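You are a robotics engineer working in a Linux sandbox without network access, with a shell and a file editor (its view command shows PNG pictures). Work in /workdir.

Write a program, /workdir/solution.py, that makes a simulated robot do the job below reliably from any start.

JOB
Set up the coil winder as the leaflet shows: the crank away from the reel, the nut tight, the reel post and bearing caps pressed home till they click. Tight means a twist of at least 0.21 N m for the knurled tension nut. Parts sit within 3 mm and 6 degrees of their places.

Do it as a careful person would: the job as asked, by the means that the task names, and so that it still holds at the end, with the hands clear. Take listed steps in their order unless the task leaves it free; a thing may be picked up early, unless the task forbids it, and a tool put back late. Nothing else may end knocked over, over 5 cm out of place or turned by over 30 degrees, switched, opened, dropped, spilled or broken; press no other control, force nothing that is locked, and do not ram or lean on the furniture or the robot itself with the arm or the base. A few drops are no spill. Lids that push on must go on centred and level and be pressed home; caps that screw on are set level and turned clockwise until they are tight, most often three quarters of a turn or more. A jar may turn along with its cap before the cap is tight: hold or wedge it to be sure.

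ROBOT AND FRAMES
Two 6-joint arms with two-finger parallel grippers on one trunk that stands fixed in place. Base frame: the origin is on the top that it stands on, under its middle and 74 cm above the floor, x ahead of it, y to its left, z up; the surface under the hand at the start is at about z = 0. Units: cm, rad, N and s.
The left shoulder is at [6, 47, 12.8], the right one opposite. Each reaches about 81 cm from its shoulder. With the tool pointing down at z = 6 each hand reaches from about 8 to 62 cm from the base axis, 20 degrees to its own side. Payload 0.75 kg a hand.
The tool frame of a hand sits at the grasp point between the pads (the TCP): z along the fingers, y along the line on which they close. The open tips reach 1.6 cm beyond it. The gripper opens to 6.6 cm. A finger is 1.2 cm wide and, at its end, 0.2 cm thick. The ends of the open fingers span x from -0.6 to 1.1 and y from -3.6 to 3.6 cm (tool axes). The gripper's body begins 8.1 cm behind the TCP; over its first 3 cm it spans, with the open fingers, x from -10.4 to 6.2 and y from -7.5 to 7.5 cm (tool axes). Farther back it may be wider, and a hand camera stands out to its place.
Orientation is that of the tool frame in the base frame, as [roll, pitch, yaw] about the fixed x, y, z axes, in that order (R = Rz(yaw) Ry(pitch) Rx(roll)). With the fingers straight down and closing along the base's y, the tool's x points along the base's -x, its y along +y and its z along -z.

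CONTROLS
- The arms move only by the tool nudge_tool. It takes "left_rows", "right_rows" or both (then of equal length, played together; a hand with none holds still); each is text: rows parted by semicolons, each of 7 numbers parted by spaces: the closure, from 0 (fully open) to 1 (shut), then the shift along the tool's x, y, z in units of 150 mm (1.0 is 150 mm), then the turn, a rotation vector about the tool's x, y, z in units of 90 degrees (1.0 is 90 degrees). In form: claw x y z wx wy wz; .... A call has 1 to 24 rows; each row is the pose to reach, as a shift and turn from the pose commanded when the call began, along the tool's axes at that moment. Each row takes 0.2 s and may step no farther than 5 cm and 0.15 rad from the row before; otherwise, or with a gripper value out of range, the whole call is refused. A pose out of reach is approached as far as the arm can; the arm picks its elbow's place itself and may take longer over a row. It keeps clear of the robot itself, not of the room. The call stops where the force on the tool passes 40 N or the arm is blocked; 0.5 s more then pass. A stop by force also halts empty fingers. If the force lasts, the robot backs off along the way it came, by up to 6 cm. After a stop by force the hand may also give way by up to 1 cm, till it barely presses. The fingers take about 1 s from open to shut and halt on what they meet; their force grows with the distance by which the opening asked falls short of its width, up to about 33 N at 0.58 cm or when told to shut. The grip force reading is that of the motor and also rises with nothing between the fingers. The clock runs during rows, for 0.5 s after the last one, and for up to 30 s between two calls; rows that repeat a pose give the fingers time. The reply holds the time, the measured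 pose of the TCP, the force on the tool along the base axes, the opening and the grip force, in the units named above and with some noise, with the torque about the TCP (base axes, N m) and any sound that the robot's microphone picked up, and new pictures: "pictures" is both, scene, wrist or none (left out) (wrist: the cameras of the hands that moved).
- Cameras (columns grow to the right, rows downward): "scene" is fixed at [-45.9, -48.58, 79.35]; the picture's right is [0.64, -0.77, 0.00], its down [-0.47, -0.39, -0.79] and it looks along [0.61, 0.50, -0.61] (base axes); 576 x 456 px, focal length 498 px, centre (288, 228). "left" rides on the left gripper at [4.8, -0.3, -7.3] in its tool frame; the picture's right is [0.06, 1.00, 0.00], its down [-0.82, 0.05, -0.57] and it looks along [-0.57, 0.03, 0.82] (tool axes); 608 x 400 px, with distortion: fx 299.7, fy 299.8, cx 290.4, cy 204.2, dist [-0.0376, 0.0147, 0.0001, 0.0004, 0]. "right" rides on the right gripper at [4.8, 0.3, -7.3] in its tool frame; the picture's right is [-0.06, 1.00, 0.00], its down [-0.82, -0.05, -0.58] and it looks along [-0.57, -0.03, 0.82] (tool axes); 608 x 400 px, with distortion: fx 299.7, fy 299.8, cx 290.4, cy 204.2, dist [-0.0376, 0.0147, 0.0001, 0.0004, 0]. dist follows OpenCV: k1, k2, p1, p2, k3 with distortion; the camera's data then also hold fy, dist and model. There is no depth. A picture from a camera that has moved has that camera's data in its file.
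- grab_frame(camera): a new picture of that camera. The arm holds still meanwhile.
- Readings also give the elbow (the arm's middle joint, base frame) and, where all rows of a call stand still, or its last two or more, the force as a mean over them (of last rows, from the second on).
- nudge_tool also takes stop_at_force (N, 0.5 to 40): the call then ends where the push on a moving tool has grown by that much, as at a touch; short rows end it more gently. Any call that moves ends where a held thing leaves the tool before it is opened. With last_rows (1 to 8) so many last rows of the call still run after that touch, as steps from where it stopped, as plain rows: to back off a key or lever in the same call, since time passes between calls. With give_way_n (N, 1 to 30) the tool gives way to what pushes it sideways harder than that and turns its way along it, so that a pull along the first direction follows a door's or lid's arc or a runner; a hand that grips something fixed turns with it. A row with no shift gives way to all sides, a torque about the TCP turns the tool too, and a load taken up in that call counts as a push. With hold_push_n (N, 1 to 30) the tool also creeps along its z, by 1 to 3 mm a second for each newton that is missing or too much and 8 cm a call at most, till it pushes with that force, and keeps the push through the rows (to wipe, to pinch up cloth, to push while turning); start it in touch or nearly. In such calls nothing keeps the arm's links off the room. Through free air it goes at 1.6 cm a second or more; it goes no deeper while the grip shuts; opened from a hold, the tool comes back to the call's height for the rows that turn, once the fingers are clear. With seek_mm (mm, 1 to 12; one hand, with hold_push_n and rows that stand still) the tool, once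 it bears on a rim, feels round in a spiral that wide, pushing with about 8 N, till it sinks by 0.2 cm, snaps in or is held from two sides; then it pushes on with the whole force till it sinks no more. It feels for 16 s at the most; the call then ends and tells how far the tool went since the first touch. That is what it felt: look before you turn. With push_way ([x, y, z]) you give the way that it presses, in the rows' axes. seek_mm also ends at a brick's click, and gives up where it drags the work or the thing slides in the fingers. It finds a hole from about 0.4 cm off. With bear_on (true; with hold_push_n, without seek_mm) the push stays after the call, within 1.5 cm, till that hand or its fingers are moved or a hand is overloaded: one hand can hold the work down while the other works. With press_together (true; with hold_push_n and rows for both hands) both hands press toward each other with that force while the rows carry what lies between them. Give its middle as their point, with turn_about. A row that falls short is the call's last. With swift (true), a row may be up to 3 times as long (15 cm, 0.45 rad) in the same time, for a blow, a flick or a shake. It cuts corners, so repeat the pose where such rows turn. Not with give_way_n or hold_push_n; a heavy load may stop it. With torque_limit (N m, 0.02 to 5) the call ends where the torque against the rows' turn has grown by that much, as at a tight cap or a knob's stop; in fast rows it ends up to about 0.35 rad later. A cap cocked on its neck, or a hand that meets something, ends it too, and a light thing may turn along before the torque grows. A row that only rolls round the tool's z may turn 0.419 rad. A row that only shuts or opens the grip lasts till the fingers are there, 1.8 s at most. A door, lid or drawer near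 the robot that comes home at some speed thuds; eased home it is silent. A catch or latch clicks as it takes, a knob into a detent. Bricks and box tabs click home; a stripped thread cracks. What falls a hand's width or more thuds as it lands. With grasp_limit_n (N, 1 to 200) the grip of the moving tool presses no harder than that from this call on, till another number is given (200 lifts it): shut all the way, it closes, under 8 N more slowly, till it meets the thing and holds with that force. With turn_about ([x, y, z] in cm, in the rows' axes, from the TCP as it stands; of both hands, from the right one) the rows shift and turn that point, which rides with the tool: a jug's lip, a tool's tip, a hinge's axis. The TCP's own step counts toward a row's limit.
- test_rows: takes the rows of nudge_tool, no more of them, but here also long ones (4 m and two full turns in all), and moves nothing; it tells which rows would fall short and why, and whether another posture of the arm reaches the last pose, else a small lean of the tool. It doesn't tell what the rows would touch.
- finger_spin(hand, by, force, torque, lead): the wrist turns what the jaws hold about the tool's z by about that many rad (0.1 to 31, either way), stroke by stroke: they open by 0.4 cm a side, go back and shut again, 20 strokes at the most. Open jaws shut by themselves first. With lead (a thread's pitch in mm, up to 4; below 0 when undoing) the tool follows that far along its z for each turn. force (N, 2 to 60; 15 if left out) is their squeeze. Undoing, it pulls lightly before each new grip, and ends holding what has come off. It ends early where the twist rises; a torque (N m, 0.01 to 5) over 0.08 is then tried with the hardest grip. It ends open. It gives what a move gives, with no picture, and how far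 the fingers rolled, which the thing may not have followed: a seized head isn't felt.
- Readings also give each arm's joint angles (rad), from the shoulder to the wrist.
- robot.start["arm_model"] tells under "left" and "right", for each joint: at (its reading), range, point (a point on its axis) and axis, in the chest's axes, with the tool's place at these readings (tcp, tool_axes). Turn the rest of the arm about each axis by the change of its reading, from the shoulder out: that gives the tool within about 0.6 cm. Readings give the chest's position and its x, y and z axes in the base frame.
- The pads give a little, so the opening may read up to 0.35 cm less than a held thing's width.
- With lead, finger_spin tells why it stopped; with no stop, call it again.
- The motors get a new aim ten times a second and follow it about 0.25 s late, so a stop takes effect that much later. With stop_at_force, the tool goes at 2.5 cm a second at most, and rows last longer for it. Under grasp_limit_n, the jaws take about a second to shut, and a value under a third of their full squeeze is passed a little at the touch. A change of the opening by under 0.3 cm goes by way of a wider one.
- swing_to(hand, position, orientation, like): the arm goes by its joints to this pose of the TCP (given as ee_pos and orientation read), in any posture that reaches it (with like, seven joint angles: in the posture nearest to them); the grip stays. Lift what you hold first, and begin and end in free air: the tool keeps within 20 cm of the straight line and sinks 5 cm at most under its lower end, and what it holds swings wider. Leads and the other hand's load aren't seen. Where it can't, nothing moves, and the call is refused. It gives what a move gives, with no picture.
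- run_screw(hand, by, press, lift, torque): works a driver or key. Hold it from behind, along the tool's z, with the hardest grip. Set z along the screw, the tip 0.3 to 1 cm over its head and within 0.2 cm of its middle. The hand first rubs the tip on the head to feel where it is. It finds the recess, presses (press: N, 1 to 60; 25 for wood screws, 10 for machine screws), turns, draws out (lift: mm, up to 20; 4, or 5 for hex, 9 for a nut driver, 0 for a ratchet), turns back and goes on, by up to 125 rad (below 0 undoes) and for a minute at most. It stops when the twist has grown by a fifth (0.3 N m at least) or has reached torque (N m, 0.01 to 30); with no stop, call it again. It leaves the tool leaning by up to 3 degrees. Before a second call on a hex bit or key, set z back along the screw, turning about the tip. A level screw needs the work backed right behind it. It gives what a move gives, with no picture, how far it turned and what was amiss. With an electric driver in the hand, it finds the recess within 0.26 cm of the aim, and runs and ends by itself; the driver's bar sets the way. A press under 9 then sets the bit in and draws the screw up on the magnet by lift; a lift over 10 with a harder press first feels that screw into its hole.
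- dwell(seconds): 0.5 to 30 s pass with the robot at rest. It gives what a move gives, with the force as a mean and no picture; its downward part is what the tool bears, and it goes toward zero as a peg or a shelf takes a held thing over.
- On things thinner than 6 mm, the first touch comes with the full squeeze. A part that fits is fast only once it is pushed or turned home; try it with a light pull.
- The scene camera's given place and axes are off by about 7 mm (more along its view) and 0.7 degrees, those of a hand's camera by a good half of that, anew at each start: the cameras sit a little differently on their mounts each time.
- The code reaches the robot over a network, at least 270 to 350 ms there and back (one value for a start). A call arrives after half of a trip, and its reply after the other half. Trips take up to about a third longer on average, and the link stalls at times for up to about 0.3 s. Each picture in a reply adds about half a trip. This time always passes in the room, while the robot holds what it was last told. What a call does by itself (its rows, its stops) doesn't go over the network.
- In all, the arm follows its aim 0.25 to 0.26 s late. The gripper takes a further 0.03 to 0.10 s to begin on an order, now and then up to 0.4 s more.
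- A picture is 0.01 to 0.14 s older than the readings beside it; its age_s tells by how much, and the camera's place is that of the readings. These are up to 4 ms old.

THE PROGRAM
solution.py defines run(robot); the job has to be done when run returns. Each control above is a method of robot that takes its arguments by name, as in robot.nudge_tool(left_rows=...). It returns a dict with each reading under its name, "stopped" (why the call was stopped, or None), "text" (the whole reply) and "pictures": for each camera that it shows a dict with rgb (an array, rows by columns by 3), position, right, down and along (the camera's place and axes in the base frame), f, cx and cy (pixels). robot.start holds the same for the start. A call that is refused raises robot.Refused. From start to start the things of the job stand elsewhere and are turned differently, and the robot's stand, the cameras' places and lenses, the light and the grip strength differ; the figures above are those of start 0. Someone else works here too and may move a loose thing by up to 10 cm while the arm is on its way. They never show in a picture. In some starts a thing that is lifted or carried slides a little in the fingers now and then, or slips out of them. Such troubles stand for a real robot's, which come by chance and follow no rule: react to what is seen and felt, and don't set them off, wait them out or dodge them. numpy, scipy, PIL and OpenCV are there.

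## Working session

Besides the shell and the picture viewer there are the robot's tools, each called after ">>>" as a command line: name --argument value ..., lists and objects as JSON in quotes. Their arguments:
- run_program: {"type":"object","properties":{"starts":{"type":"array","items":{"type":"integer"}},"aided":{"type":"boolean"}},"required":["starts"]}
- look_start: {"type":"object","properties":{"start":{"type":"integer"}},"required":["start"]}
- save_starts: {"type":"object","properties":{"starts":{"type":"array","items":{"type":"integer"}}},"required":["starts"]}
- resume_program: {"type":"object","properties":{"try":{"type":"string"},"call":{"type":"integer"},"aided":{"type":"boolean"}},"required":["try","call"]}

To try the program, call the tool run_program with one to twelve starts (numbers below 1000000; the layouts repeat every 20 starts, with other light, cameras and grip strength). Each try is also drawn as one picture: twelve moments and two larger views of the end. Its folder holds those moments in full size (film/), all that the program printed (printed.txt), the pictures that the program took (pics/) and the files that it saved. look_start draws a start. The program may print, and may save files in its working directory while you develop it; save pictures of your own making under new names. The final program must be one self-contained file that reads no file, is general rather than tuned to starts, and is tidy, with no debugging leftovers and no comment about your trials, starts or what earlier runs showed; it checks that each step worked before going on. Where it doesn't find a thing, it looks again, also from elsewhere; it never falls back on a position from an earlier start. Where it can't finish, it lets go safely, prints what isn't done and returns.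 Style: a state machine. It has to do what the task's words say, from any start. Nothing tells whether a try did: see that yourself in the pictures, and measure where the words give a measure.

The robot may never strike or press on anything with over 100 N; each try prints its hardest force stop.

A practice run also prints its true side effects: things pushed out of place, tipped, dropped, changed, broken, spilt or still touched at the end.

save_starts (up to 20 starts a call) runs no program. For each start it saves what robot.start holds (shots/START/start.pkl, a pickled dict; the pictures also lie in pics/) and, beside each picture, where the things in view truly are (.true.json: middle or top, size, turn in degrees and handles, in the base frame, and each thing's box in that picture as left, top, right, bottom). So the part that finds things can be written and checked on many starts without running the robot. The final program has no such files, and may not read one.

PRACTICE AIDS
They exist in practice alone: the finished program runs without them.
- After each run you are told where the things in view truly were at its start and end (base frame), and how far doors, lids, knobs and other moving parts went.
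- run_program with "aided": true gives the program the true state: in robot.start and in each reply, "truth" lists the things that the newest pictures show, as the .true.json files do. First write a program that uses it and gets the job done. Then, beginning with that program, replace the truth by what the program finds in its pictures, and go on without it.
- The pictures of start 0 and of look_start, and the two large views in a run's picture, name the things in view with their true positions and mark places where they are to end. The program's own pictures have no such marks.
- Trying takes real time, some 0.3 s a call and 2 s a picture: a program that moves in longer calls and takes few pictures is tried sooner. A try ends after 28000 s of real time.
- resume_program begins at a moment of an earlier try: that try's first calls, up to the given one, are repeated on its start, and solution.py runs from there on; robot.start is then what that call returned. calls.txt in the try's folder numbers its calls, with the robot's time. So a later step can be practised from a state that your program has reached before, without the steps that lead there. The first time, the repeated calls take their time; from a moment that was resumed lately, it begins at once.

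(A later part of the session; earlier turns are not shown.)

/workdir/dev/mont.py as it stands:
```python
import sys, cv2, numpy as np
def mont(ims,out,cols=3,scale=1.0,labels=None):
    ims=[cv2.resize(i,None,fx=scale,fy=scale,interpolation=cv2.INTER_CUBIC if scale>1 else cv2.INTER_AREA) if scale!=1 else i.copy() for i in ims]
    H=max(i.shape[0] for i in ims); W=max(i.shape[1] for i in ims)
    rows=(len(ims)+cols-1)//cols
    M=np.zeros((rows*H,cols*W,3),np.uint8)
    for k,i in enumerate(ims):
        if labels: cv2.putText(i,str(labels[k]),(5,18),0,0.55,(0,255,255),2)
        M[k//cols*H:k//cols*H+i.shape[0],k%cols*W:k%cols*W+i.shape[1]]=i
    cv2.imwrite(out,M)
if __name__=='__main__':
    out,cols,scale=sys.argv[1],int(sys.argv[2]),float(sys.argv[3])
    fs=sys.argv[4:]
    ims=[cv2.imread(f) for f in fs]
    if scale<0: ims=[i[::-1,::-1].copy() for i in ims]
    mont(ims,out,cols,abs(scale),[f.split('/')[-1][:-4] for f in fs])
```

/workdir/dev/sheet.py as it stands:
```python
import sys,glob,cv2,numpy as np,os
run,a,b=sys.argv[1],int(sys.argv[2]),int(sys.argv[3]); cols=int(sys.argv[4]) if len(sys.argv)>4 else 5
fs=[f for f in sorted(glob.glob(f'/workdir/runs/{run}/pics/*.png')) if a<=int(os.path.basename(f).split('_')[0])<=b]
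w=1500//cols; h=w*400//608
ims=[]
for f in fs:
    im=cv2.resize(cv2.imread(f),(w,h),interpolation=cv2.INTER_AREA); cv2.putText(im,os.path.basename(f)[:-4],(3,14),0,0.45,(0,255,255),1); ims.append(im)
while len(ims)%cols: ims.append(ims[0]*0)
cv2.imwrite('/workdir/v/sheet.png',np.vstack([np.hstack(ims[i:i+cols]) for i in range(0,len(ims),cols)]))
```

```bash
cd /workdir && cat src/f_arm.py src/g_bench.py src/h_plan.py
```

```text
# ---------------------------------------------------------------------------------- moving an arm

PAD = np.array([0.38, 0.0, 1.0])
EMPTY = 0.7
TRIED, REFUSED = 1.0, 5.0


class Arm:
    """Moves one hand by true poses, making up for the sag and the friction of its joints."""
    ROW_SHIFT, ROW_TURN, ROWS = 4.6, 0.14, 24
    STIFFNESS = np.array([4300, 26500, 22700, 7800, 3700, 1040])

    def __init__(self, robot, name):
        self.robot, self.name, self.side = robot, name, 1 if name == "left" else -1
        self.model = ArmModel(robot.start, name)
        self.lens = Lens(robot.start["pictures"][name])
        self.opening_asked, self.bias, self.clicks = FULL_OPENING, np.zeros(6), 0
        self.wood, self.aim_known = None, False
        self.load = self.gripped = self.held = None
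        self.shunned = []
        self.parking = Pose([30, 42 * self.side, 24], TOOL_DOWN)
        self.read(robot.start)
        self.goal, self.aim = self.q, pose_of(robot.start, name)

    def read(self, reply):
        self.reply = reply
        angles = np.array(reply[self.name + "_joint angles"])[self.model.joints]
        self.q = self.model.solve(pose_of(reply, self.name), angles)
        self.opening = reply[self.name + "_width"]
        heard = reply.get("heard") or ""
        self.clicks += heard.count("snap") + heard.count("click") - heard.count("pop")

    @property
    def tool(self):
        return self.model.tool(self.q)

    @property
    def twist_felt(self):
        """The torque (N m) against a clockwise turn of the wrist."""
        return -pose_of(self.reply, self.name).R[:, 2] @ self.reply[self.name + "_moment"]

    def joints_for(self, pose):
        q = self.model.joints_for(pose)
        if np.isnan(q).any():
            raise Setback(f"a pose is out of the {self.name} arm's reach")
        return q

    def lead(self, q, travel):
        """How far the motors must be aimed beyond joint angles q to get there by `travel`."""
        reach = norm(self.model.chain(q)[1][..., 4, :2] - self.model.shoulder[:2])[..., None]
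        sag = np.array([0, 6.3, -7.3, 0, 0, 0]) - reach * [0, 0.55, 0, 0, 0, 0]
        friction = np.array([1.3, 1.5, 6.0, 2.5, 2.6, 1.7]) + reach * [0, 0.18, 0, 0, 0, 0]
        return (sag + friction * np.clip(travel / 0.003, -1, 1)) / 1000 + self.bias

    def dislike(self, tools):
        """The cost of tool poses for being like those that have been tried or refused."""
        return sum(weight * np.exp(-norm(tools.minus(pose) / np.repeat([0.35, 17 * DEG], 3)) ** 2)
                   for pose, weight in self.shunned)

    def rows_for(self, steps):
        """The argument that tells the robot to make these steps from the motors' aim."""
        closure = float(np.clip(1 - self.opening_asked / FULL_OPENING, 0, 1))
        rows = steps / np.repeat([15, math.pi / 2], 3)
        return {self.name + "_rows": ";".join(" ".join(f"{v:.6f}" for v in (closure, *row)) for row in rows)}

    def allows(self, path):
        """Asks the robot whether it would go through rows of joint angles."""
        path = path[::-(len(path) // self.ROWS + 1)][::-1]
        aims = self.model.chain(path + self.lead(path, np.diff(path, axis=0, prepend=[self.q])))[0]
        steps = (self.aim.inv() @ aims).minus(Pose())
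        for before, turn in itertools.pairwise(steps[:, 3:]):
            if norm(turn - before) > math.pi:
                turn -= 2 * math.pi * unit(turn)
        return "fall short" not in self.robot.test_rows(**self.rows_for(steps))["text"]

    def send(self, aims, picture=False, **options):
        """Leads the motors' aim through these poses, in as many rows and calls as it takes."""
        rows, turn = [], self.ROW_TURN * (3 if options.get("swift") else 1)
        for before, after in zip([self.aim] + aims, aims):
            step = after.minus(before)
            count = int(max(norm(step[:3]) / self.ROW_SHIFT, norm(step[3:]) / turn)) + 1
            rows += [before.moved(step * (k + 1) / count) for k in range(count)]
        while rows:
            batch, rows = Pose.stack(rows[:self.ROWS]), rows[self.ROWS:]
            pictures = "wrist" if picture and not rows else "none"
            steps = (self.aim.inv() @ batch).minus(Pose())
            self.read(self.robot.nudge_tool(pictures=pictures, **self.rows_for(steps), **options))
            self.aim = batch[-1]
            if self.reply["stopped"] or "out of reach" in self.reply["text"]:
                self.shunned.append((self.model.tool(self.goal), REFUSED))
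                self.goal, self.aim, self.aim_known = self.q, pose_of(self.reply, self.name), False
                raise Setback(f"the {self.name} arm stopped: {self.reply['stopped'] or 'out of reach'}")

    def follow(self, path, opening=None, rest=0, **options):
        """Goes through rows of joint angles and then stands still for `rest` rows."""
        path = np.atleast_2d(path)
        self.opening_asked = self.opening_asked if opening is None else opening
        aims = self.model.chain(path + self.lead(path, np.diff(path, axis=0, prepend=[self.q])))[0]
        self.goal = path[-1]
        self.send([aims[k] for k in range(len(path))] + [aims[-1]] * rest, **options)

    def rows_between(self, start, end, shift=3.5):
        poses = self.model.chain(np.linspace(start, end, 13))[0]
        steps = poses[1:].minus(poses[:-1])
        count = int(12 * max(norm(steps[:, :3]).max() / shift, norm(steps[:, 3:]).max() / 0.125)) + 1
        return np.linspace(start, end, count + 1)[1:]

    def line(self, pose, step=2.0, **options):
        """Goes straight to a pose, `step` cm a row."""
        start = self.model.tool(self.goal)
        way = pose.minus(start)
        count = int(max(norm(way[:3]) / step, norm(way[3:]) / 0.1)) + 1
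        self.follow(self.joints_for(start.moved(np.linspace(0, way, count + 1)[1:])), **options)

    def give(self):
        """How far each joint's aim must be led for the fingers to press down with one newton."""
        tool, points, axes = self.model.chain(self.q + self.model.errors[:6])
        return -np.cross(axes, tool(PAD) - points)[:, 2] / self.STIFFNESS

    def press(self, force, **options):
        """Presses down where the hand is, free of side forces."""
        self.follow(self.q + np.outer([0.5, 1, 1], force * self.give()), **options)

    def wiggle(self, force, size):
        """Presses down while the hand makes a small circle and turns to and fro, which frees a part that binds."""
        steps = np.zeros((17, 6))
        steps[:8, :3] = circle(size, count=8)
        steps[8:, 5] = 0.35 * size * np.sin(np.linspace(0, 2 * math.pi, 9))
        poses = (self.tool @ Pose(PAD)).moved(steps) @ Pose(-PAD)
        self.follow(self.joints_for(poses) + force * self.give())
        self.press(force)

    def twist(self, torque):
        """Turns the wrist clockwise in small steps till it meets this torque (N m); gives the torque felt twice."""
        felt, followed, start = [0.0, self.twist_felt], 0.0, self.q[5]
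        while sorted(felt)[-2] < torque and len(felt) < 50 and abs(self.q[5]) < self.model.limits[5, 1] - 0.15:
            if abs(self.q[5] - start) > (0.1 if max(felt[-2:]) < 0.3 * torque else 0.5):
                break
            step = np.clip(100 * (1.1 * torque - felt[-1]) / self.STIFFNESS[5] + 0.7 * followed, 0.002, 0.05)
            before = self.q[5]
            self.follow(self.goal - self.side * step * np.eye(6)[5], rest=2)
            followed = self.side * (before - self.q[5])
            felt.append(self.twist_felt)
            note(" twist", followed * 1000, (self.q[5] - self.goal[5]) * 1000, self.twist_felt, self.opening)  #dev
        return sorted(felt)[-2]

    def rise(self, height):
        """Goes straight up by a height, or as far as the arm reaches."""
        poses = self.model.tool(self.goal).moved(np.linspace(0, height, 21)[:, None] * np.eye(6)[2])
        reached = np.cumprod(~np.isnan(self.model.joints_for(poses)[:, 0])).sum()
        if reached:
            self.line(poses[reached - 1], step=1.0)

    def settle(self, pose, heights=(0.9, 0.55, 0.25, 0)):
        """Comes down on a pose in short steps, each making up for the error of the one before."""
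        for height in heights:
            self.line(pose + height * Z)
            self.learn()

    def sink(self, pose, force, free_below=0.0):
        """Lowers the hand toward a pose, and beyond, till it bears on something; gives the height left."""
        force = max(force, 0.3 / (self.give() ** 2 @ self.STIFFNESS))
        height, stalls = self.tool.p[2] - pose.p[2], 0
        while stalls < 2 and height > -0.8:
            if stalls:
                self.follow(self.joints_for(pose + (height - 0.08) * Z) + force * self.give())
            else:
                self.line(pose + (height - (0.85 if 1 < height < free_below else 0.3)) * Z, step=0.4)
            height, before = self.tool.p[2] - pose.p[2], height
            stalls = stalls + 1 if before - height < 0.08 else 0
        return height

    def learn(self):
        """Takes part of the error left by a move in free air into the next ones."""
        self.bias = np.clip(self.bias + 0.5 * (self.goal - self.q), -0.04, 0.04)

    def grip(self, opening, **options):
        """Moves the fingers alone."""
        self.opening_asked = opening
        self.send([self.aim] * 2, **options)

    def grips(self, width):
        return -0.45 < self.opening - width < 0.15

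    def swing(self, q):
        """Goes to joint angles by an absolute order, after which the motors' aim is known again."""
        self.goal, self.bias, self.aim_known = q, np.zeros(6), True
        self.aim = self.model.chain(q + self.lead(q, 0 * q))[0]
        like = np.zeros(7)
        like[self.model.joints] = q
        self.read(self.robot.swing_to(hand=self.name, position=self.aim.p.tolist(), like=like.tolist(),
                                      orientation=Rotation.from_matrix(self.aim.R).as_euler("xyz").tolist()))

    def look(self):
        if self.name not in (self.reply.get("pictures") or {}):
            self.send([self.aim], picture=True)
        return View(self, self.reply["pictures"].pop(self.name)["rgb"], self.q, self.opening)


# ----------------------------------------------------------------------- keeping clear of things

PLATE_BODY = block(PLATE_HALF, -PLATE_TOP, 0)
# The empty rack and the mandrel's cradle, in the frame of the plate that they are screwed down with.
RACK = block((5.0, 7.3), -PLATE_TOP, -0.55, (7.55, 25.5))
CRADLE = [block((1.8, 6.4), -PLATE_TOP, -1.9, (6.0, -25.5))]
CRADLE += [block((1.8, 0.7), -PLATE_TOP, 0.9, (6.0, y)) for y in (-19.8, -31.2)]
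IN_CRADLE = Pose([6.0, -25.5, 0.6], rot(90 * DEG * X))
# The robot's camera mast: its foot, and the pole that leans back from it.
MAST = [(turned((5.2, 0), (5.2, 11)), Pose()), (turned((3.6, 0), (3.6, 52)), Pose([0, 0, 8], rot(-18 * DEG * Y)))]
ARM_FOOT = [turned((10.6, 0), (10.6, 2.2)), turned((7.0, 0), (7.0, 17))]
# The room round a shoulder that the robot itself keeps the hand out of.
GUARDED = turned((9.4, -13), (9.4, -5.4))
# Ways over things: the hand's least height, and the wrist's greatest distance from the shoulder.
OVERPASSES = ((13, 60), (18, 60), (24, 60), (24, 40), (30, 32))


def hand_spheres(opening):
    """Spheres (x, y, z, radius) that cover the hand, with a margin, in the tool's frame."""
    spheres = []
    for back in (0, 0.4, 0.8, 1.3, 1.9, 2.6, 3.4, 4.3, 5.3, 6.6, 8.2):
        spread, radius = min(back, 6.6), 0.06 + 0.07 * back
        for x in np.linspace(-0.15 - 0.39 * spread, 0.92 + 0.28 * spread, 3):
            for y in (radius, 0.2 + 0.42 * spread):
                spheres += [(x, side * (opening / 2 + y), 1.6 - back, radius) for side in (-1, 1)]
    spheres += [(x, y, -9.5, 2.2) for x in (-2.3, 1.2) for y in np.linspace(-6.6, 6.6, 7)]
    spheres += [(x, y, -12.2, 3.2) for x in (-6, -10) for y in (-1, 1)]
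    spheres += [(4.8, 0, -7.6, 2.4), (3, 0, -8.5, 1.5), (0, 0, -13, 4.5), (0, 0, -17, 4.8), (0, 0, -20, 4.8)]
    return np.array(spheres)


def part_spheres(solid):
    points = np.vstack([piece.corners[::3 if piece.is_round else 1] for piece in solid.pieces])
    return np.c_[np.vstack([points, (points + solid.middle) / 2]), np.full(2 * len(points), 0.1)]


def placed(poses, spheres):
    """Centres of spheres as carried by each of the poses."""
    return spheres[:, :3] @ np.swapaxes(poses.R, -1, -2) + poses.p[..., None, :]


class Bench:
    """What is known to be on the bench. `leeway` is taken off the hand's margins where a part is hemmed in."""

    def __init__(self, arms):
        self.pose, self.clutter, self.parts, self.phantoms = None, Clutter(), [], []
        self.leeway = 0.0
        self.others = MAST + [(piece, Pose(arm.model.shoulder * [1, 1, 0])) for arm in arms for piece in ARM_FOOT]

    def missing(self):
        return [kind for kind in KINDS if sum(part.kind is kind for part in self.parts) < kind.count]

    def loose(self):
        return [part for part in self.parts if not part.fitted]

    def obstacles(self, skip):
        fixed = [(piece, self.pose) for piece in [PLATE_BODY, RACK] + CRADLE] if self.pose else []
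        return self.others + fixed + [(piece, part.pose) for part in self.parts if part not in skip
                                      for piece in part.kind.solid.pieces]

    def floor(self, points):
        """The points on the bench top, the plate or the rack that lie under these."""
        local, height = self.pose.inv()(points), 0
        for piece in (PLATE_BODY, RACK):
            over = (abs(local - piece.middle) < piece.half)[..., :2].all(-1)
            height = np.where(over, 2 * piece.half[2], height)
        return points * [1, 1, 0] + height[..., None] * Z

    def gap(self, centres, radii, skip=(), enough=3.0):
        """For each set of spheres its least distance from anything but the bench top, up to `enough`."""
        least = np.where((centres[..., 2] < radii).any(-1), -1.0, enough)
        low, high = centres.min((0, 1)), centres.max((0, 1))
        for piece, pose in self.obstacles(skip):
            corners, margin = pose(piece.corners), enough + radii.max()
            if (corners.min(0) < high + margin).all() and (corners.max(0) > low - margin).all():
                near = (centres[..., 2] - radii).min(0) < corners[:, 2].max() + enough
                distances = piece.distance(pose.inv()(centres[:, near])) - radii[near]
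                least = np.minimum(least, distances.min(-1, initial=enough))
        return least

    def clearance(self, arm, q, spheres, skip=()):
        """The gap round an arm and its hand at each row of joint angles; negative where a row is NaN."""
        result, good = np.full(len(q), -9.0), ~np.isnan(q).any(-1)
        if good.any():
            model = arm.model
            _, joints, axes = model.chain(q[good] + model.errors[:6])
            elbow, wrist = joints[:, 2], joints[:, 4]
            heel = elbow - 5 * unit(np.cross(axes[:, 2], elbow - model.shoulder))
            links = np.stack([heel] + [elbow + (wrist - elbow) * share for share in np.arange(0, 1, 0.17)], 1)
            centres = np.concatenate([placed(model.tool(q[good]), spheres), links], 1)
            radii = np.r_[spheres[:, 3], 2.2, 5.5, 5, 4.5, 4, 4, 4]
            guard = GUARDED.distance(placed(model.chain(q[good])[0], spheres) - model.shoulder) - spheres[:, 3]
            result[good] = np.min([self.gap(centres, radii, skip), (self.clutter.distance(centres) - radii).min(-1),
                                   (0.4 * guard + 0.1 * guard * abs(guard)).min(-1)], 0)
        return result + self.leeway

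    def hider(self, subject):
        """A test for which points of `subject` the other things hide from a view."""
        def hidden(points, view):
            eye, inward = view.pose.p, self.pose.inv()
            result = np.any([piece.hides(inward(points + 0.02 * Z), inward(eye))
                             for piece in (PLATE_BODY, RACK)], 0)
            rays = unit(points - eye)
            for part in self.parts:
                close = norm(np.cross(rays, part.middle - eye)) < part.kind.solid.radius
                if part is not subject and close.any():
                    result[close] |= part.hides(points[close], eye)
            return result
        return hidden


def raised(arm, q, height, farthest):
    """Joint angles with the hand lifted to a height and drawn in, or pushed out, to suit it."""
    model = arm.model
    tool, points, _ = model.chain(q + model.errors[:6])
    wrist = points[4] - model.shoulder
    rise = wrist[2] + max(0, height - tool.p[2])
    out = np.clip(norm(wrist[:2]), 29, min(farthest, math.sqrt(max((WRIST_REACH - 2) ** 2 - rise ** 2, 900))))
    bend = math.acos(min(1, math.hypot(out, rise) / ARM_LENGTH))
    shoulder, elbow = np.array([math.atan2(out, rise) - bend - 0.2, 2 * bend + 0.2]) - model.errors[1:3]
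    pitch = np.clip(q[[1, 2, 4]].sum() - shoulder - elbow, 0.4, model.limits[4, 1] - 0.1)
    return np.array([q[0], shoulder, elbow, q[3], pitch, q[5]])


def route(bench, arm, start, goal, spheres, skip=()):
    """Rows of joint angles that take the hand from `start` to `goal` clear of everything; none if there is no way."""
    ends, best = np.array([start, goal]), (-1.0, [])
    room = bench.clearance(arm, ends, spheres, skip)
    above = arm.model.joints_for(arm.model.tool(ends) + 6 * Z)
    above = np.where(np.isnan(above), ends, above)
    detours = [[]] + [[first, raised(arm, first, *over), raised(arm, last, *over), last]
                      for first, last in (ends, above) for over in OVERPASSES]
    for detour in detours:
        legs = [(a, b) for a, b in itertools.pairwise([start, *detour, goal]) if b is goal or (a != b).any()]
        fine = np.vstack([arm.rows_between(a, b, 1.5) for a, b in legs])
        along = np.cumsum(norm(np.diff(fine, axis=0, prepend=[start]) * [40, 40, 30, 20, 20, 4]))
        wanted = np.minimum(1.5, np.minimum(room[0] + 0.15 * along, room[1] + 0.15 * (along[-1] - along)) - 0.2)
        spare = (bench.clearance(arm, fine, spheres, skip) - wanted).min()
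        if spare > best[0]:
            best = spare, [row for a, b in legs for row in arm.rows_between(a, b)]
        if spare >= 0:
            break
    return best[1]


# ---------------------------------------------------------------------------------- planning a move

LEANS = np.add.outer([0, 90, 180, 270], [0, 10, -10, 20, -20, 35, -35, 45]).ravel() * DEG
# Roomy, tight and shallow grips: the spare opening, how far the hand stays back, and the cost.
GRIPS = [(1.6, 0, 0), (0.7, 0, 0.7), (0.6, 0.45, 1.5)]
EASY_MOVE, EXTRA_MOVE = 3.0, 2.5
LIFT = 4.0
SIGHT = rot(-25 * DEG * Y) @ Z


@dataclass
class Move:
    """Takes a part from `source` to `target`, with the tool at `hold` in the part's frame."""
    part: Part
    arm: Arm
    source: Pose
    hold: Pose
    width: float
    opening: float
    cost: float
    target: Pose = None
    to_seat: bool = False


def cheapest(moves):
    return min(filter(None, moves), key=lambda move: move.cost, default=None)


def workable(tools, slant=5.5 * DEG):
    """Which tool poses point down enough and close along a level line."""
    return (tools.R[..., 2, 2] < -math.cos(57 * DEG)) & (abs(tools.R[..., 2, 1]) < slant)


def hand_costs(bench, arm, tools, opening, lift, skip=()):
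    """How awkward each tool pose is, counting the way up from it; infinite where it is impossible."""
    spheres = hand_spheres(opening)
    low, high = arm.model.joints_for(tools), arm.model.joints_for(tools + lift * Z)
    low[np.isnan(high)] = high[np.isnan(low)] = np.nan
    gap = np.minimum(bench.clearance(arm, low, spheres, skip), bench.clearance(arm, high, spheres, skip))
    stretch = norm(tools.p + lift * Z - HAND_LENGTH * tools.R[..., 2] - arm.model.shoulder)
    roll = np.maximum(abs(low[:, 5]), abs(high[:, 5]))
    bend = np.minimum(low[:, 4], high[:, 4])
    cost = 4 * np.exp(-gap / 0.3) - 0.2 * gap + 0.2 * np.maximum(stretch - 55, 0)
    cost += 0.8 * np.maximum(stretch - 57, 0)
    cost += 0.05 * roll + 2 * np.maximum(0.6 - bend, 0) + np.maximum(abs(low[:, 3]) - 1, 0) + arm.dislike(tools)
    possible = (gap > 0) & (stretch < WRIST_REACH - 0.9) & (roll < 2.85) & (abs(low[:, 3]) < 1.7)
    return np.where(possible & (bend > 0.3 - bench.leeway / 4), cost, np.inf)


def lean_costs(tools):
    return 1.5 * np.arccos(np.clip(-tools.R[..., 2, 2], -1, 1)) + 8 * abs(tools.R[..., 2, 1])


def holds(kind, pose):
    """Ways to pinch a part: the poses that it may be taken to have, the tool's pose for each, and the width."""
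    poses = pose @ kind.turnings
    if kind.reversible and abs(pose.R[2, 2]) < 0.99:
        poses = Pose.stack([*poses, *(poses @ Pose(kind.solid.height * Z, rot(math.pi * X)))])
    floor = pose(kind.solid.corners)[:, 2].min()
    for (height, direction, width), lean in itertools.product(kind.pinches, LEANS):
        axes = rot((direction - math.pi / 2) * Z) @ rot(lean * Y) @ TOOL_DOWN
        hold, spheres = Pose(height * Z - axes @ PAD, axes), hand_spheres(width)
        sources, body = poses[workable(poses @ hold, 25 * DEG if kind.turns == 2 else 5.5 * DEG)], spheres[:, 3] > 1
        if len(sources.p) and (kind.solid.distance(hold(spheres[body, :3])) > spheres[body, 3] + 0.5).all():
            tools = sources @ hold
            lowest = placed(tools, spheres[:12])[..., 2].min(-1, keepdims=True)
            yield sources, tools + np.maximum(floor + 0.13 - lowest, 0) * Z, width


def pickups(bench, arms, part, pose, skip=()):
    """The best way to take a part from a pose for each arm, pinch and lean, cheapest first."""
    moves = []
    for (sources, tools, width), arm in itertools.product(holds(part.kind, pose), arms):
        options, backward = [], unit(tools.R[..., 2] * [1, 1, 0.01]) * [-1, -1, 0]
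        for spare, back, penalty in GRIPS:
            opening, hands = min(width + spare, FULL_OPENING), tools + back * backward
            costs = penalty + lean_costs(hands) + hand_costs(bench, arm, hands, opening, LIFT, [part, *skip])
            k = costs.argmin()
            if costs[k] < np.inf:
                options.append(Move(part, arm, sources[k], sources[k].inv() @ hands[k], width, opening, costs[k]))
        moves += filter(None, [cheapest(options)])
    return sorted(moves, key=lambda move: move.cost)


def deliver(bench, moves, places, lift):
    """The cheapest of the pickups completed by one of the places, or None."""
    best = None
    for move in moves:
        if best and move.cost - 0.6 > best.cost:
            break
        targets = places[workable(places @ move.hold)]
        tools = targets @ move.hold
        askew = abs(np.cross(unit((tools.p - move.arm.model.shoulder) * [1, 1, 0]), tools.R[..., 1])[:, 2])
        costs = move.cost + 0.4 * askew + lean_costs(tools) + hand_costs(
            bench, move.arm, tools, min(move.width + 0.9, FULL_OPENING), lift, [move.part])
        if costs.min(initial=np.inf) < (best.cost if best else np.inf):
            best = replace(move, cost=costs.min(), target=targets[costs.argmin()])
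    return best


def free_spots(bench, part, up):
    """Level places between the arms, well apart and best first, with room for a part to rest."""
    radius = norm(part.kind.resting(up, (0, 0, 0))(part.kind.solid.corners)[:, :2]).max()
    spots = bench.floor(floor_grid(((8, -30), (41, 31)), 1.5).reshape(-1, 3))
    rims = bench.floor(spots[:, None] + circle(radius + 1.5, count=12))
    holes = bench.pose([(*hole, 0) for hole in (POST_SOCKET, *PIN_HOLES, *UPRIGHT_SOCKETS)])
    room = np.minimum(bench.clutter.distance(spots), norm(spots[:, None] - holes).min(1) - 0.5)
    for piece, pose in bench.obstacles([part]):
        room = np.where(spots[:, 2] < pose(piece.corners)[:, 2].max() - 0.2,
                        np.minimum(room, piece.distance(pose.inv()(spots + 0.4 * Z))), room)
    good = (room > radius + 1.5) & (rims[..., 2] == spots[:, 2:]).all(1)
    order = np.argsort(0.25 * norm(spots[:, :2] - [19, 0]) - np.minimum(room - radius, 4))
    chosen = []
    for spot in spots[order[good[order]]]:
        if all(norm(spot - other) > 7 for other in chosen):
            chosen.append(spot)
    return chosen[:7]


def set_downs(bench, moves, part, ways=None):
    """Moves that put a part on a free spot, in so many of its ways to rest, upright first."""
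    turnings = even_turns(36 if part.kind.turns > 2 else 2)
    for up in part.kind.ups[:ways] if moves else ():
        for spot in free_spots(bench, part, up):
            for yaws in np.arange(0, 360, 20).reshape(1 if up is Z else 6, -1) * DEG:
                places = Pose.stack([part.kind.resting(up, spot, yaw) for yaw in yaws])[:, None] @ turnings
                move = deliver(bench, moves, places, LIFT)
                if move:
                    yield move


def put_aside(bench, arms, part):
    """The move that takes a part out of another's way, or None."""
    move = cheapest(itertools.islice(set_downs(bench, pickups(bench, arms, part, part.pose), part), 4))
    return move and replace(move, cost=50)


def plan(bench, arms, part, step):
    """The next move toward a step's seat: straight there, to a free spot first, or a neighbour out of the way."""
    seat, lift = bench.pose @ step.seat @ part.kind.turnings, step.depth + 2
    others = sorted(set(bench.loose()) - {part}, key=lambda other: norm(other.middle - part.middle))
    from_seat = [part.kind.solid.distance((seat[0].inv() @ other.pose)(other.kind.solid.inner)).min()
                 for other in others]
    if min(from_seat, default=np.inf) < 0.5:
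        return put_aside(bench, arms, others[np.argmin(from_seat)])
    moves = pickups(bench, arms, part, part.pose)
    best = deliver(bench, moves, seat, lift)
    best = best and replace(best, to_seat=True)
    roundabout = []
    for count, first in enumerate(set_downs(bench, moves, part)):
        if best and best.cost < EASY_MOVE + 0.8 * count:
            break
        second = deliver(bench, pickups(bench, arms, part, first.target), seat, lift)
        roundabout.append(first)
        best = cheapest([best, second and replace(first, cost=first.cost + EXTRA_MOVE + second.cost)])
    if roundabout and not best and min(from_seat, default=np.inf) < 3:
        best = put_aside(bench, arms, others[np.argmin(from_seat)])
    for first in sorted(roundabout, key=lambda move: move.cost + 5 * move.target.tilt):
        if not best and next(set_downs(bench, pickups(bench, arms, part, first.target), part, 1), None):
            best = replace(first, cost=30)
    for other in others[:3]:
        if not best and len(pickups(bench, arms, part, part.pose, [other])) > len(moves):
            best = put_aside(bench, arms, other)
    return best


def viewpoints(bench, arms, point, distance, slant, count, attainable):
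    """An arm, and tool poses from which its camera sees a point from different sides."""
    sides = np.arange(0, 360, 15) * DEG
    axes = rot(sides[:, None] * Z) @ TOOL_DOWN @ rot((25 * DEG - slant) * Y)
    options = []
    for arm in arms:
        tools = Pose(point - axes @ (arm.model.mount.p + distance * SIGHT), axes)
        costs, chosen, total = hand_costs(bench, arm, tools, FULL_OPENING, 1), [], 0
        while len(chosen) < count and costs.min() < 1.5 + len(chosen):
            k = costs.argmin()
            if attainable(arm, tools[k]):
                chosen.append(k)
                total += costs[k] - 10
                apart = abs(wrap(sides - sides[k]))
                costs = costs + np.where(apart < 0.6, np.inf, np.maximum(1.5 - apart, 0))
            costs[k] = np.inf
        chosen.sort(key=lambda k: arm.joints_for(tools[k])[5])
        options.append((total, arm, [tools[k] for k in chosen]))
    return min(options, key=lambda option: option[0])[1:]
```

```bash
cd /workdir && cat dev/build.py && ls dev && cat dev/devhead.py 2>/dev/null | head -150; cat dev/lg.py; cat dev/tcal.py | head -60
```

```text
import glob,sys,re
def core(): return ''.join(open(f).read() for f in sorted(glob.glob('/workdir/src/*.py')))
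def dev(): return core()+''.join('\n\n'+open(f'/workdir/dev/{f}.py').read() for f in('logger','harness'))
if __name__=='__main__':
    s=core(); open('/workdir/dev/core.py','w').write(dev()+'\ndef note(*a,**k): pass\ndef show(*a,**k): pass\ndef truth(*a): return ""\nundump=_undump\n')
    if sys.argv[1:]==['final']:
        open('/workdir/solution.py','w').write(''.join(l for l in s.splitlines(True) if not l.rstrip().endswith('#dev')))
    elif sys.argv[1:2]==['dev']:
        open('/workdir/solution.py','w').write(dev()+'\n'+'\n'.join(sys.argv[2:])+'\n')
build.py
calls.py
colstat.py
core.py
d20.pkl
d22.pkl
d25.pkl
d30.pkl
d33.pkl
d37.pkl
d39.pkl
d8.pkl
dims.py
errfit.py
exp1.py
exp2.py
exp3.py
exp4.py
exp5.py
exp6.py
fingerfit.py
fingerfit2.py
harness.py
ins.py
last.py
lg.py
lib0.py
lint.py
load.py
logger.py
mk.py
mont.py
off.py
pl.py
platefit.py
replay.py
selffit.py
selffit2.py
sheet.py
simctl.py
sinkstat.py
sinkstat2.py
slides.py
stat.py
stiff.py
sub.py
sweep.npy
sweep2.npy
sweep3.npy
sweep4.npy
t.py
tcal.py
tfind.py
timing.py
tland.py
tmount.py
tmove.py
tplan.py
up.py
vfind.py
import sys; sys.path.insert(0,'/workdir/dev')
import pickle, glob, json, re, os
from core import *
from mont import mont
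np.set_printoptions(precision=3,suppress=True,linewidth=200)
def rdir(run): return glob.glob(f'/workdir/runs/{run}')[0]
def readlog(run,pics=False):
    d=rdir(run); L=[]; f=open(d+'/log2.pkl','rb')
    while True:
        try: L.append(pickle.load(f))
        except Exception: break
    if pics:
        F={h:sorted(glob.glob(f'{d}/pics/*_{h}.png'),key=lambda s:int(os.path.basename(s).split('_')[0])) for h in('left','right','scene')}
        for n,k,r in L:
            for h,p in r['pictures'].items():
                if F[h]: p['file']=F[h].pop(0); p['rgb']=cv2.imread(p['file'])[...,::-1]
    return L
import core
class NS:
    def __init__(s,**k): s.__dict__.update(k)
def crop(v,c,size,out=300,draw=None):
    px=v.project(np.array(c,float)); s=out/(size*300/v.local(np.array(c,float))[2]); A=np.array([[-s,0,out/2+s*px[0]],[0,-s,out/2+s*px[1]]])
    im=cv2.warpAffine(np.ascontiguousarray(v.image[...,::-1]),A,(out,out),flags=cv2.INTER_CUBIC)
    for pts,col in draw or []:
        if len(pts):
            for p in v.project(pts)@A[:,:2].T+A[:,2]: cv2.circle(im,(int(p[0]*8),int(p[1]*8)),5,col,-1,cv2.LINE_AA,3)
    return im
def ck(run,name):
    f=sorted(glob.glob(f'/workdir/runs/{run}/ck/*{name}*.pkl'))[0]; return core.undump(f,None)
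def cpic(b,extra=()):
    h=(b.clutter.field<0).sum(-1)*.5; im=cv2.applyColorMap((h*8).clip(0,255).astype(np.uint8),cv2.COLORMAP_JET); im[h==0]=255; im=cv2.resize(im,None,fx=3,fy=3,interpolation=cv2.INTER_NEAREST)
    im=np.vstack([np.full((150,im.shape[1],3),245,np.uint8),im]); o=np.array(Clutter.AREA[0])-[25,0]
    for pc,P in b.obstacles(()): cv2.polylines(im,[cv2.convexHull((((P(pc.corners)[:,:2]-o)*6+1)[:,::-1]).astype(np.int32))],True,(0,0,0))
    return np.ascontiguousarray(im[::-1,::-1])
def shown(run,job,n,tag=''):
    f=open(rdir(run)+'/shown.pkl','rb'); out=[]
    while True:
        try: d=pickle.load(f)
        except Exception: return out
        if (n is None or d['n']==n) and tag in d['tag']:
            v=View([a for a in job.arms if a.name==d['arm']][0],np.zeros((400,608,3),np.uint8),d['q'],d['opening']); v.image=cv2.imdecode(d['png'],1); v.d=d; v.poses=[Pose(*p) for p in d['poses']]; out.append(v)
from lg import *
def load(run):
    j=ck(run,'choose'); d=rdir(run); L=readlog(run)[:60]
    F={h:sorted(glob.glob(f'{d}/pics/*_{h}.png'),key=lambda s:int(os.path.basename(s).split('_')[0]))[1:] for h in('left','right')}
    n=int(os.path.basename(sorted(glob.glob(d+'/ck/*choose*'))[0])[:4]); V={'left':[],'right':[]}; A={a.name:a for a in j.arms}
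    for _,k,r in L[1:n+1]:
        for h in r['pictures']:
            A[h].read(r); V[h].append(View(A[h],cv2.imread(F[h].pop(0))[...,::-1],A[h].q,A[h].opening))
    return j,A,V
if __name__=='__main__':
  rng=np.random.default_rng(int(sys.argv[2])); K=float(sys.argv[3])
  for d in sorted(glob.glob('/workdir/runs/'+sys.argv[1]+'*')):
    run=os.path.basename(d); j,A,V=load(run); true={h:A[h].model.errors.copy() for h in A}; P=j.bench.pose; out=[]
    for t in range(3):
        s=''; S=[]
        try:
          for h in('right','left'):
            e=np.zeros(18); e[:6]=rng.normal(size=6)*[1,.22,.24,2.7,1.4,1.9]*DEG*K
            a=A[h]; a.model.errors=np.r_[np.zeros(6),true[h][6:]]
            for v in V[h]:
                v.__dict__.setdefault('q0',v.q); v.q=v.q0+true[h][:6]-e[:6]; v.update()
            plate=j.bench.pose if S else search_plate(V[h][:12])
            if plate is None: raise Setback('none')
            s+=f' ({norm(plate.p-P.p):.1f},{wrap(plate.yaw-P.yaw,math.pi)/DEG:.0f})'
            t0=time.process_time(); seen=j.crew.locate_plate(a,V[h][12:],plate); s+=f'{len(seen)}'; S+=seen
          calibrate(j.arms,S)
          r=np.array([(x.arm.model.tool(x.q)@x.arm.model.mount@x.pose).minus(j.bench.pose) for x in S])
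          s+=f' r{norm(r[:,:3]).max()*10:.1f}'+(' FLIP' if abs(wrap(j.bench.pose.yaw-P.yaw))>1 else '')
        except Setback: s+='!'+str((e[3:6]/DEG).round(0))
        out.append(s)
    print(run,' |'.join(out),round(time.process_time()-t0,1),flush=True)
```

```bash
cd /workdir && ./py dev/sheet.py 033_start124 638 647 4; ls runs/033_start124 | head -30
```

```text
calls.txt
ck
dbg
film
film.png
log2.pkl
notes.txt
pics
printed.txt
shown.pkl
solution.py
start.pkl
```

```bash
cd /workdir && cat dev/harness.py dev/logger.py; ls runs/033_start124/ck | tail -50 | tr '\n' ' '; du -sh runs; df -h . | tail -1
```

```text
MM=np.array([10,10,10,57.3,57.3,57.3])
_T={}
def truth(part):
    r=_R[0]; c=[t for t in r.truth if t['name']==part.kind.name] or [t for t in r.alltruth if t['name']==part.kind.name]
    if not c: return ''
    t=min(c,key=lambda t:norm(part.middle-t['centre'])); return f"T{(np.array(t['centre'])-part.middle)*10} y{t['yaw']} t{t.get('tilt')}"
def _dump(obj,name,skip=None):
    class P(pickle.Pickler):
        def persistent_id(s,o):
            if isinstance(o,Logged): return 'robot'
            if skip is not None and o is skip: return 'clutter'
            if isinstance(o,np.ndarray) and o.ndim==3 and o.dtype==np.uint8 and skip is not None: return 'pic'
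            if isinstance(o,View): return 'pic'
            if isinstance(o,Kind): return 'kind '+o.name
            if isinstance(o,Step): return f'step {LEAFLET.index(o)}'
            if isinstance(o,type) and globals().get(o.__name__) is o and o.__module__==Pose.__module__: return 'class '+o.__name__
    with open(name,'wb') as f: P(f).dump(obj)
def _undump(path,robot):
    o=_undump0(path,robot)
    for a in getattr(o,"arms",[]):
        a.model.__dict__.setdefault("signs",np.array([a.side,1,1,a.side,1,a.side])); a.__dict__.setdefault("shunned",[]); o.bench.__dict__.setdefault("phantoms",[]); o.bench.__dict__.setdefault("leeway",0)
    return o
def _undump0(path,robot):
    class U(pickle.Unpickler):
        def persistent_load(s,p):
            if p=='robot': return robot
            if p=='pic': return None
            if p=='clutter': return _undump(os.path.dirname(path)+'/clutter.pkl',robot)
            if p.startswith('kind '): return [k for k in KINDS if k.name==p[5:]][0]
            if p.startswith('step '): return LEAFLET[int(p[5:])]
            return globals()[p[6:]]
    return U(open(path,'rb')).load()
def checkpoint(job,state):
    os.makedirs('ck',exist_ok=True)
    if job.bench.clutter.field is not None:
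        if _T.get('field') is not job.bench.clutter.field: _dump(job.bench.clutter,'ck/clutter.pkl'); _T['field']=job.bench.clutter.field
        _dump(job,f'ck/{_R[0].n:04d}_{state.__name__}.pkl',job.bench.clutter)
    note('>',state.__name__,f'cpu {time.process_time():.0f}')
    if STOP and STOP(job,state): raise SystemExit
def resume(robot,job,state):
    if not RESUME: return job,state
    old=_undump(RESUME,robot); name=os.path.basename(RESUME)[:-4]; robot.n=int(name[:4])
    for k,v in job.__dict__.items(): old.__dict__.setdefault(k,v)
    for a in old.arms:
        for k,v in [b for b in job.arms if b.name==a.name][0].__dict__.items(): a.__dict__.setdefault(k,v)
    return old,getattr(old,name[5:])
RESUME=STOP=None
_run=run
def run(robot):
    r=Logged(robot)
    if RESUME:
        first=pickle.load(open(os.path.dirname(RESUME)+'/../start.pkl','rb')); r.start=first
    pickle.dump(dict(r.start),open('start.pkl','wb'))
    try: _run(r)
    except SystemExit: pass
import pickle, time, traceback, os, sys
class Logged:
    def __init__(s,robot):
        _R[0]=s; s._r=robot; s.start=robot.start; s.Refused=robot.Refused; s._f=open('log2.pkl','wb'); s.n=0; s.last=robot.start; s.truth=list(robot.start.get('truth',[])); s.alltruth=list(s.truth); s._put('start',{},robot.start)
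    def _put(s,name,k,r):
        r=dict(r); r['pictures']={h:{a:b for a,b in p.items() if a!='rgb'} for h,p in (r.get('pictures') or {}).items()}
        pickle.dump((name,k,r),s._f); s._f.flush()
    def __getattr__(s,name):
        if name.startswith('_'): raise AttributeError(name)
        f=getattr(s._r,name)
        def call(**k):
            r=f(**k); s.n+=1; s.last=r if 't' in r else s.last; s._put(name,k,r)
            if r.get('pictures'): s.truth=r.get('truth',[]); s.alltruth+=s.truth
            if r.get('heard'): note('HEARD',r['heard'])
            return r
        return call
_R=[None]
np.set_printoptions(precision=2,suppress=True,linewidth=250)
def note(*a):
    r=_R[0]
    with open('notes.txt','a') as f: print(r.n,f"{r.last['t']:.0f}s",*[f'{x:.2f}' if isinstance(x,float) else x for x in a],file=f)
def show(tag,view,*items):
    with open('shown.pkl','ab') as f: pickle.dump(dict(n=_R[0].n,tag=tag,arm=view.arm.name,q=view.q,opening=view.opening,png=cv2.imencode('.png',view.image)[1],poses=[(p.p,p.R) for _,p in items],truth=_R[0].truth),f)
    os.makedirs('dbg',exist_ok=True); im=cv2.resize(np.ascontiguousarray(view.image[...,::-1]),None,fx=2,fy=2,interpolation=cv2.INTER_CUBIC)
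    for (shape,pose),col in zip(items,itertools.cycle([(0,255,0),(255,0,255),(0,255,255),(255,255,0)])):
        pts=pose(shape.edges(pose.inv()(view.pose.p))[0]); pts=pts[view.shows(pts)]
        for p in view.project(pts)*2+0.5: cv2.circle(im,(int(p[0]*8),int(p[1]*8)),6,col,-1,cv2.LINE_AA,3)
    cv2.imwrite(f"dbg/{_R[0].n:04d}_{len(os.listdir('dbg')):02d}_{tag.replace(' ','_')}.jpg",im[::-1,::-1],[cv2.IMWRITE_JPEG_QUALITY,90])
0577_carry.pkl 0578_recover.pkl 0582_choose.pkl 0582_search.pkl 0587_choose.pkl 0587_search.pkl 0592_choose.pkl 0592_search.pkl 0616_choose.pkl 0616_search.pkl 0641_choose.pkl 0641_search.pkl 0667_choose.pkl 0670_search.pkl 0695_choose.pkl 0695_search.pkl 0720_choose.pkl 0720_search.pkl 0746_choose.pkl 0746_search.pkl 0771_choose.pkl 0771_search.pkl 0796_choose.pkl 0796_search.pkl 0822_choose.pkl 0822_search.pkl 0847_choose.pkl 0847_search.pkl 0873_choose.pkl 0873_search.pkl 0899_choose.pkl 0899_search.pkl 0924_choose.pkl 0924_search.pkl 0950_choose.pkl 0950_search.pkl 0975_choose.pkl 0978_search.pkl 1003_choose.pkl 1003_search.pkl 1029_choose.pkl 1029_search.pkl 1054_choose.pkl 1054_search.pkl 1079_choose.pkl 1079_search.pkl 1105_choose.pkl 1105_search.pkl 1130_choose.pkl clutter.pkl 8.4G	runs
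/dev/vda        252G   12G   70G  15% /
```

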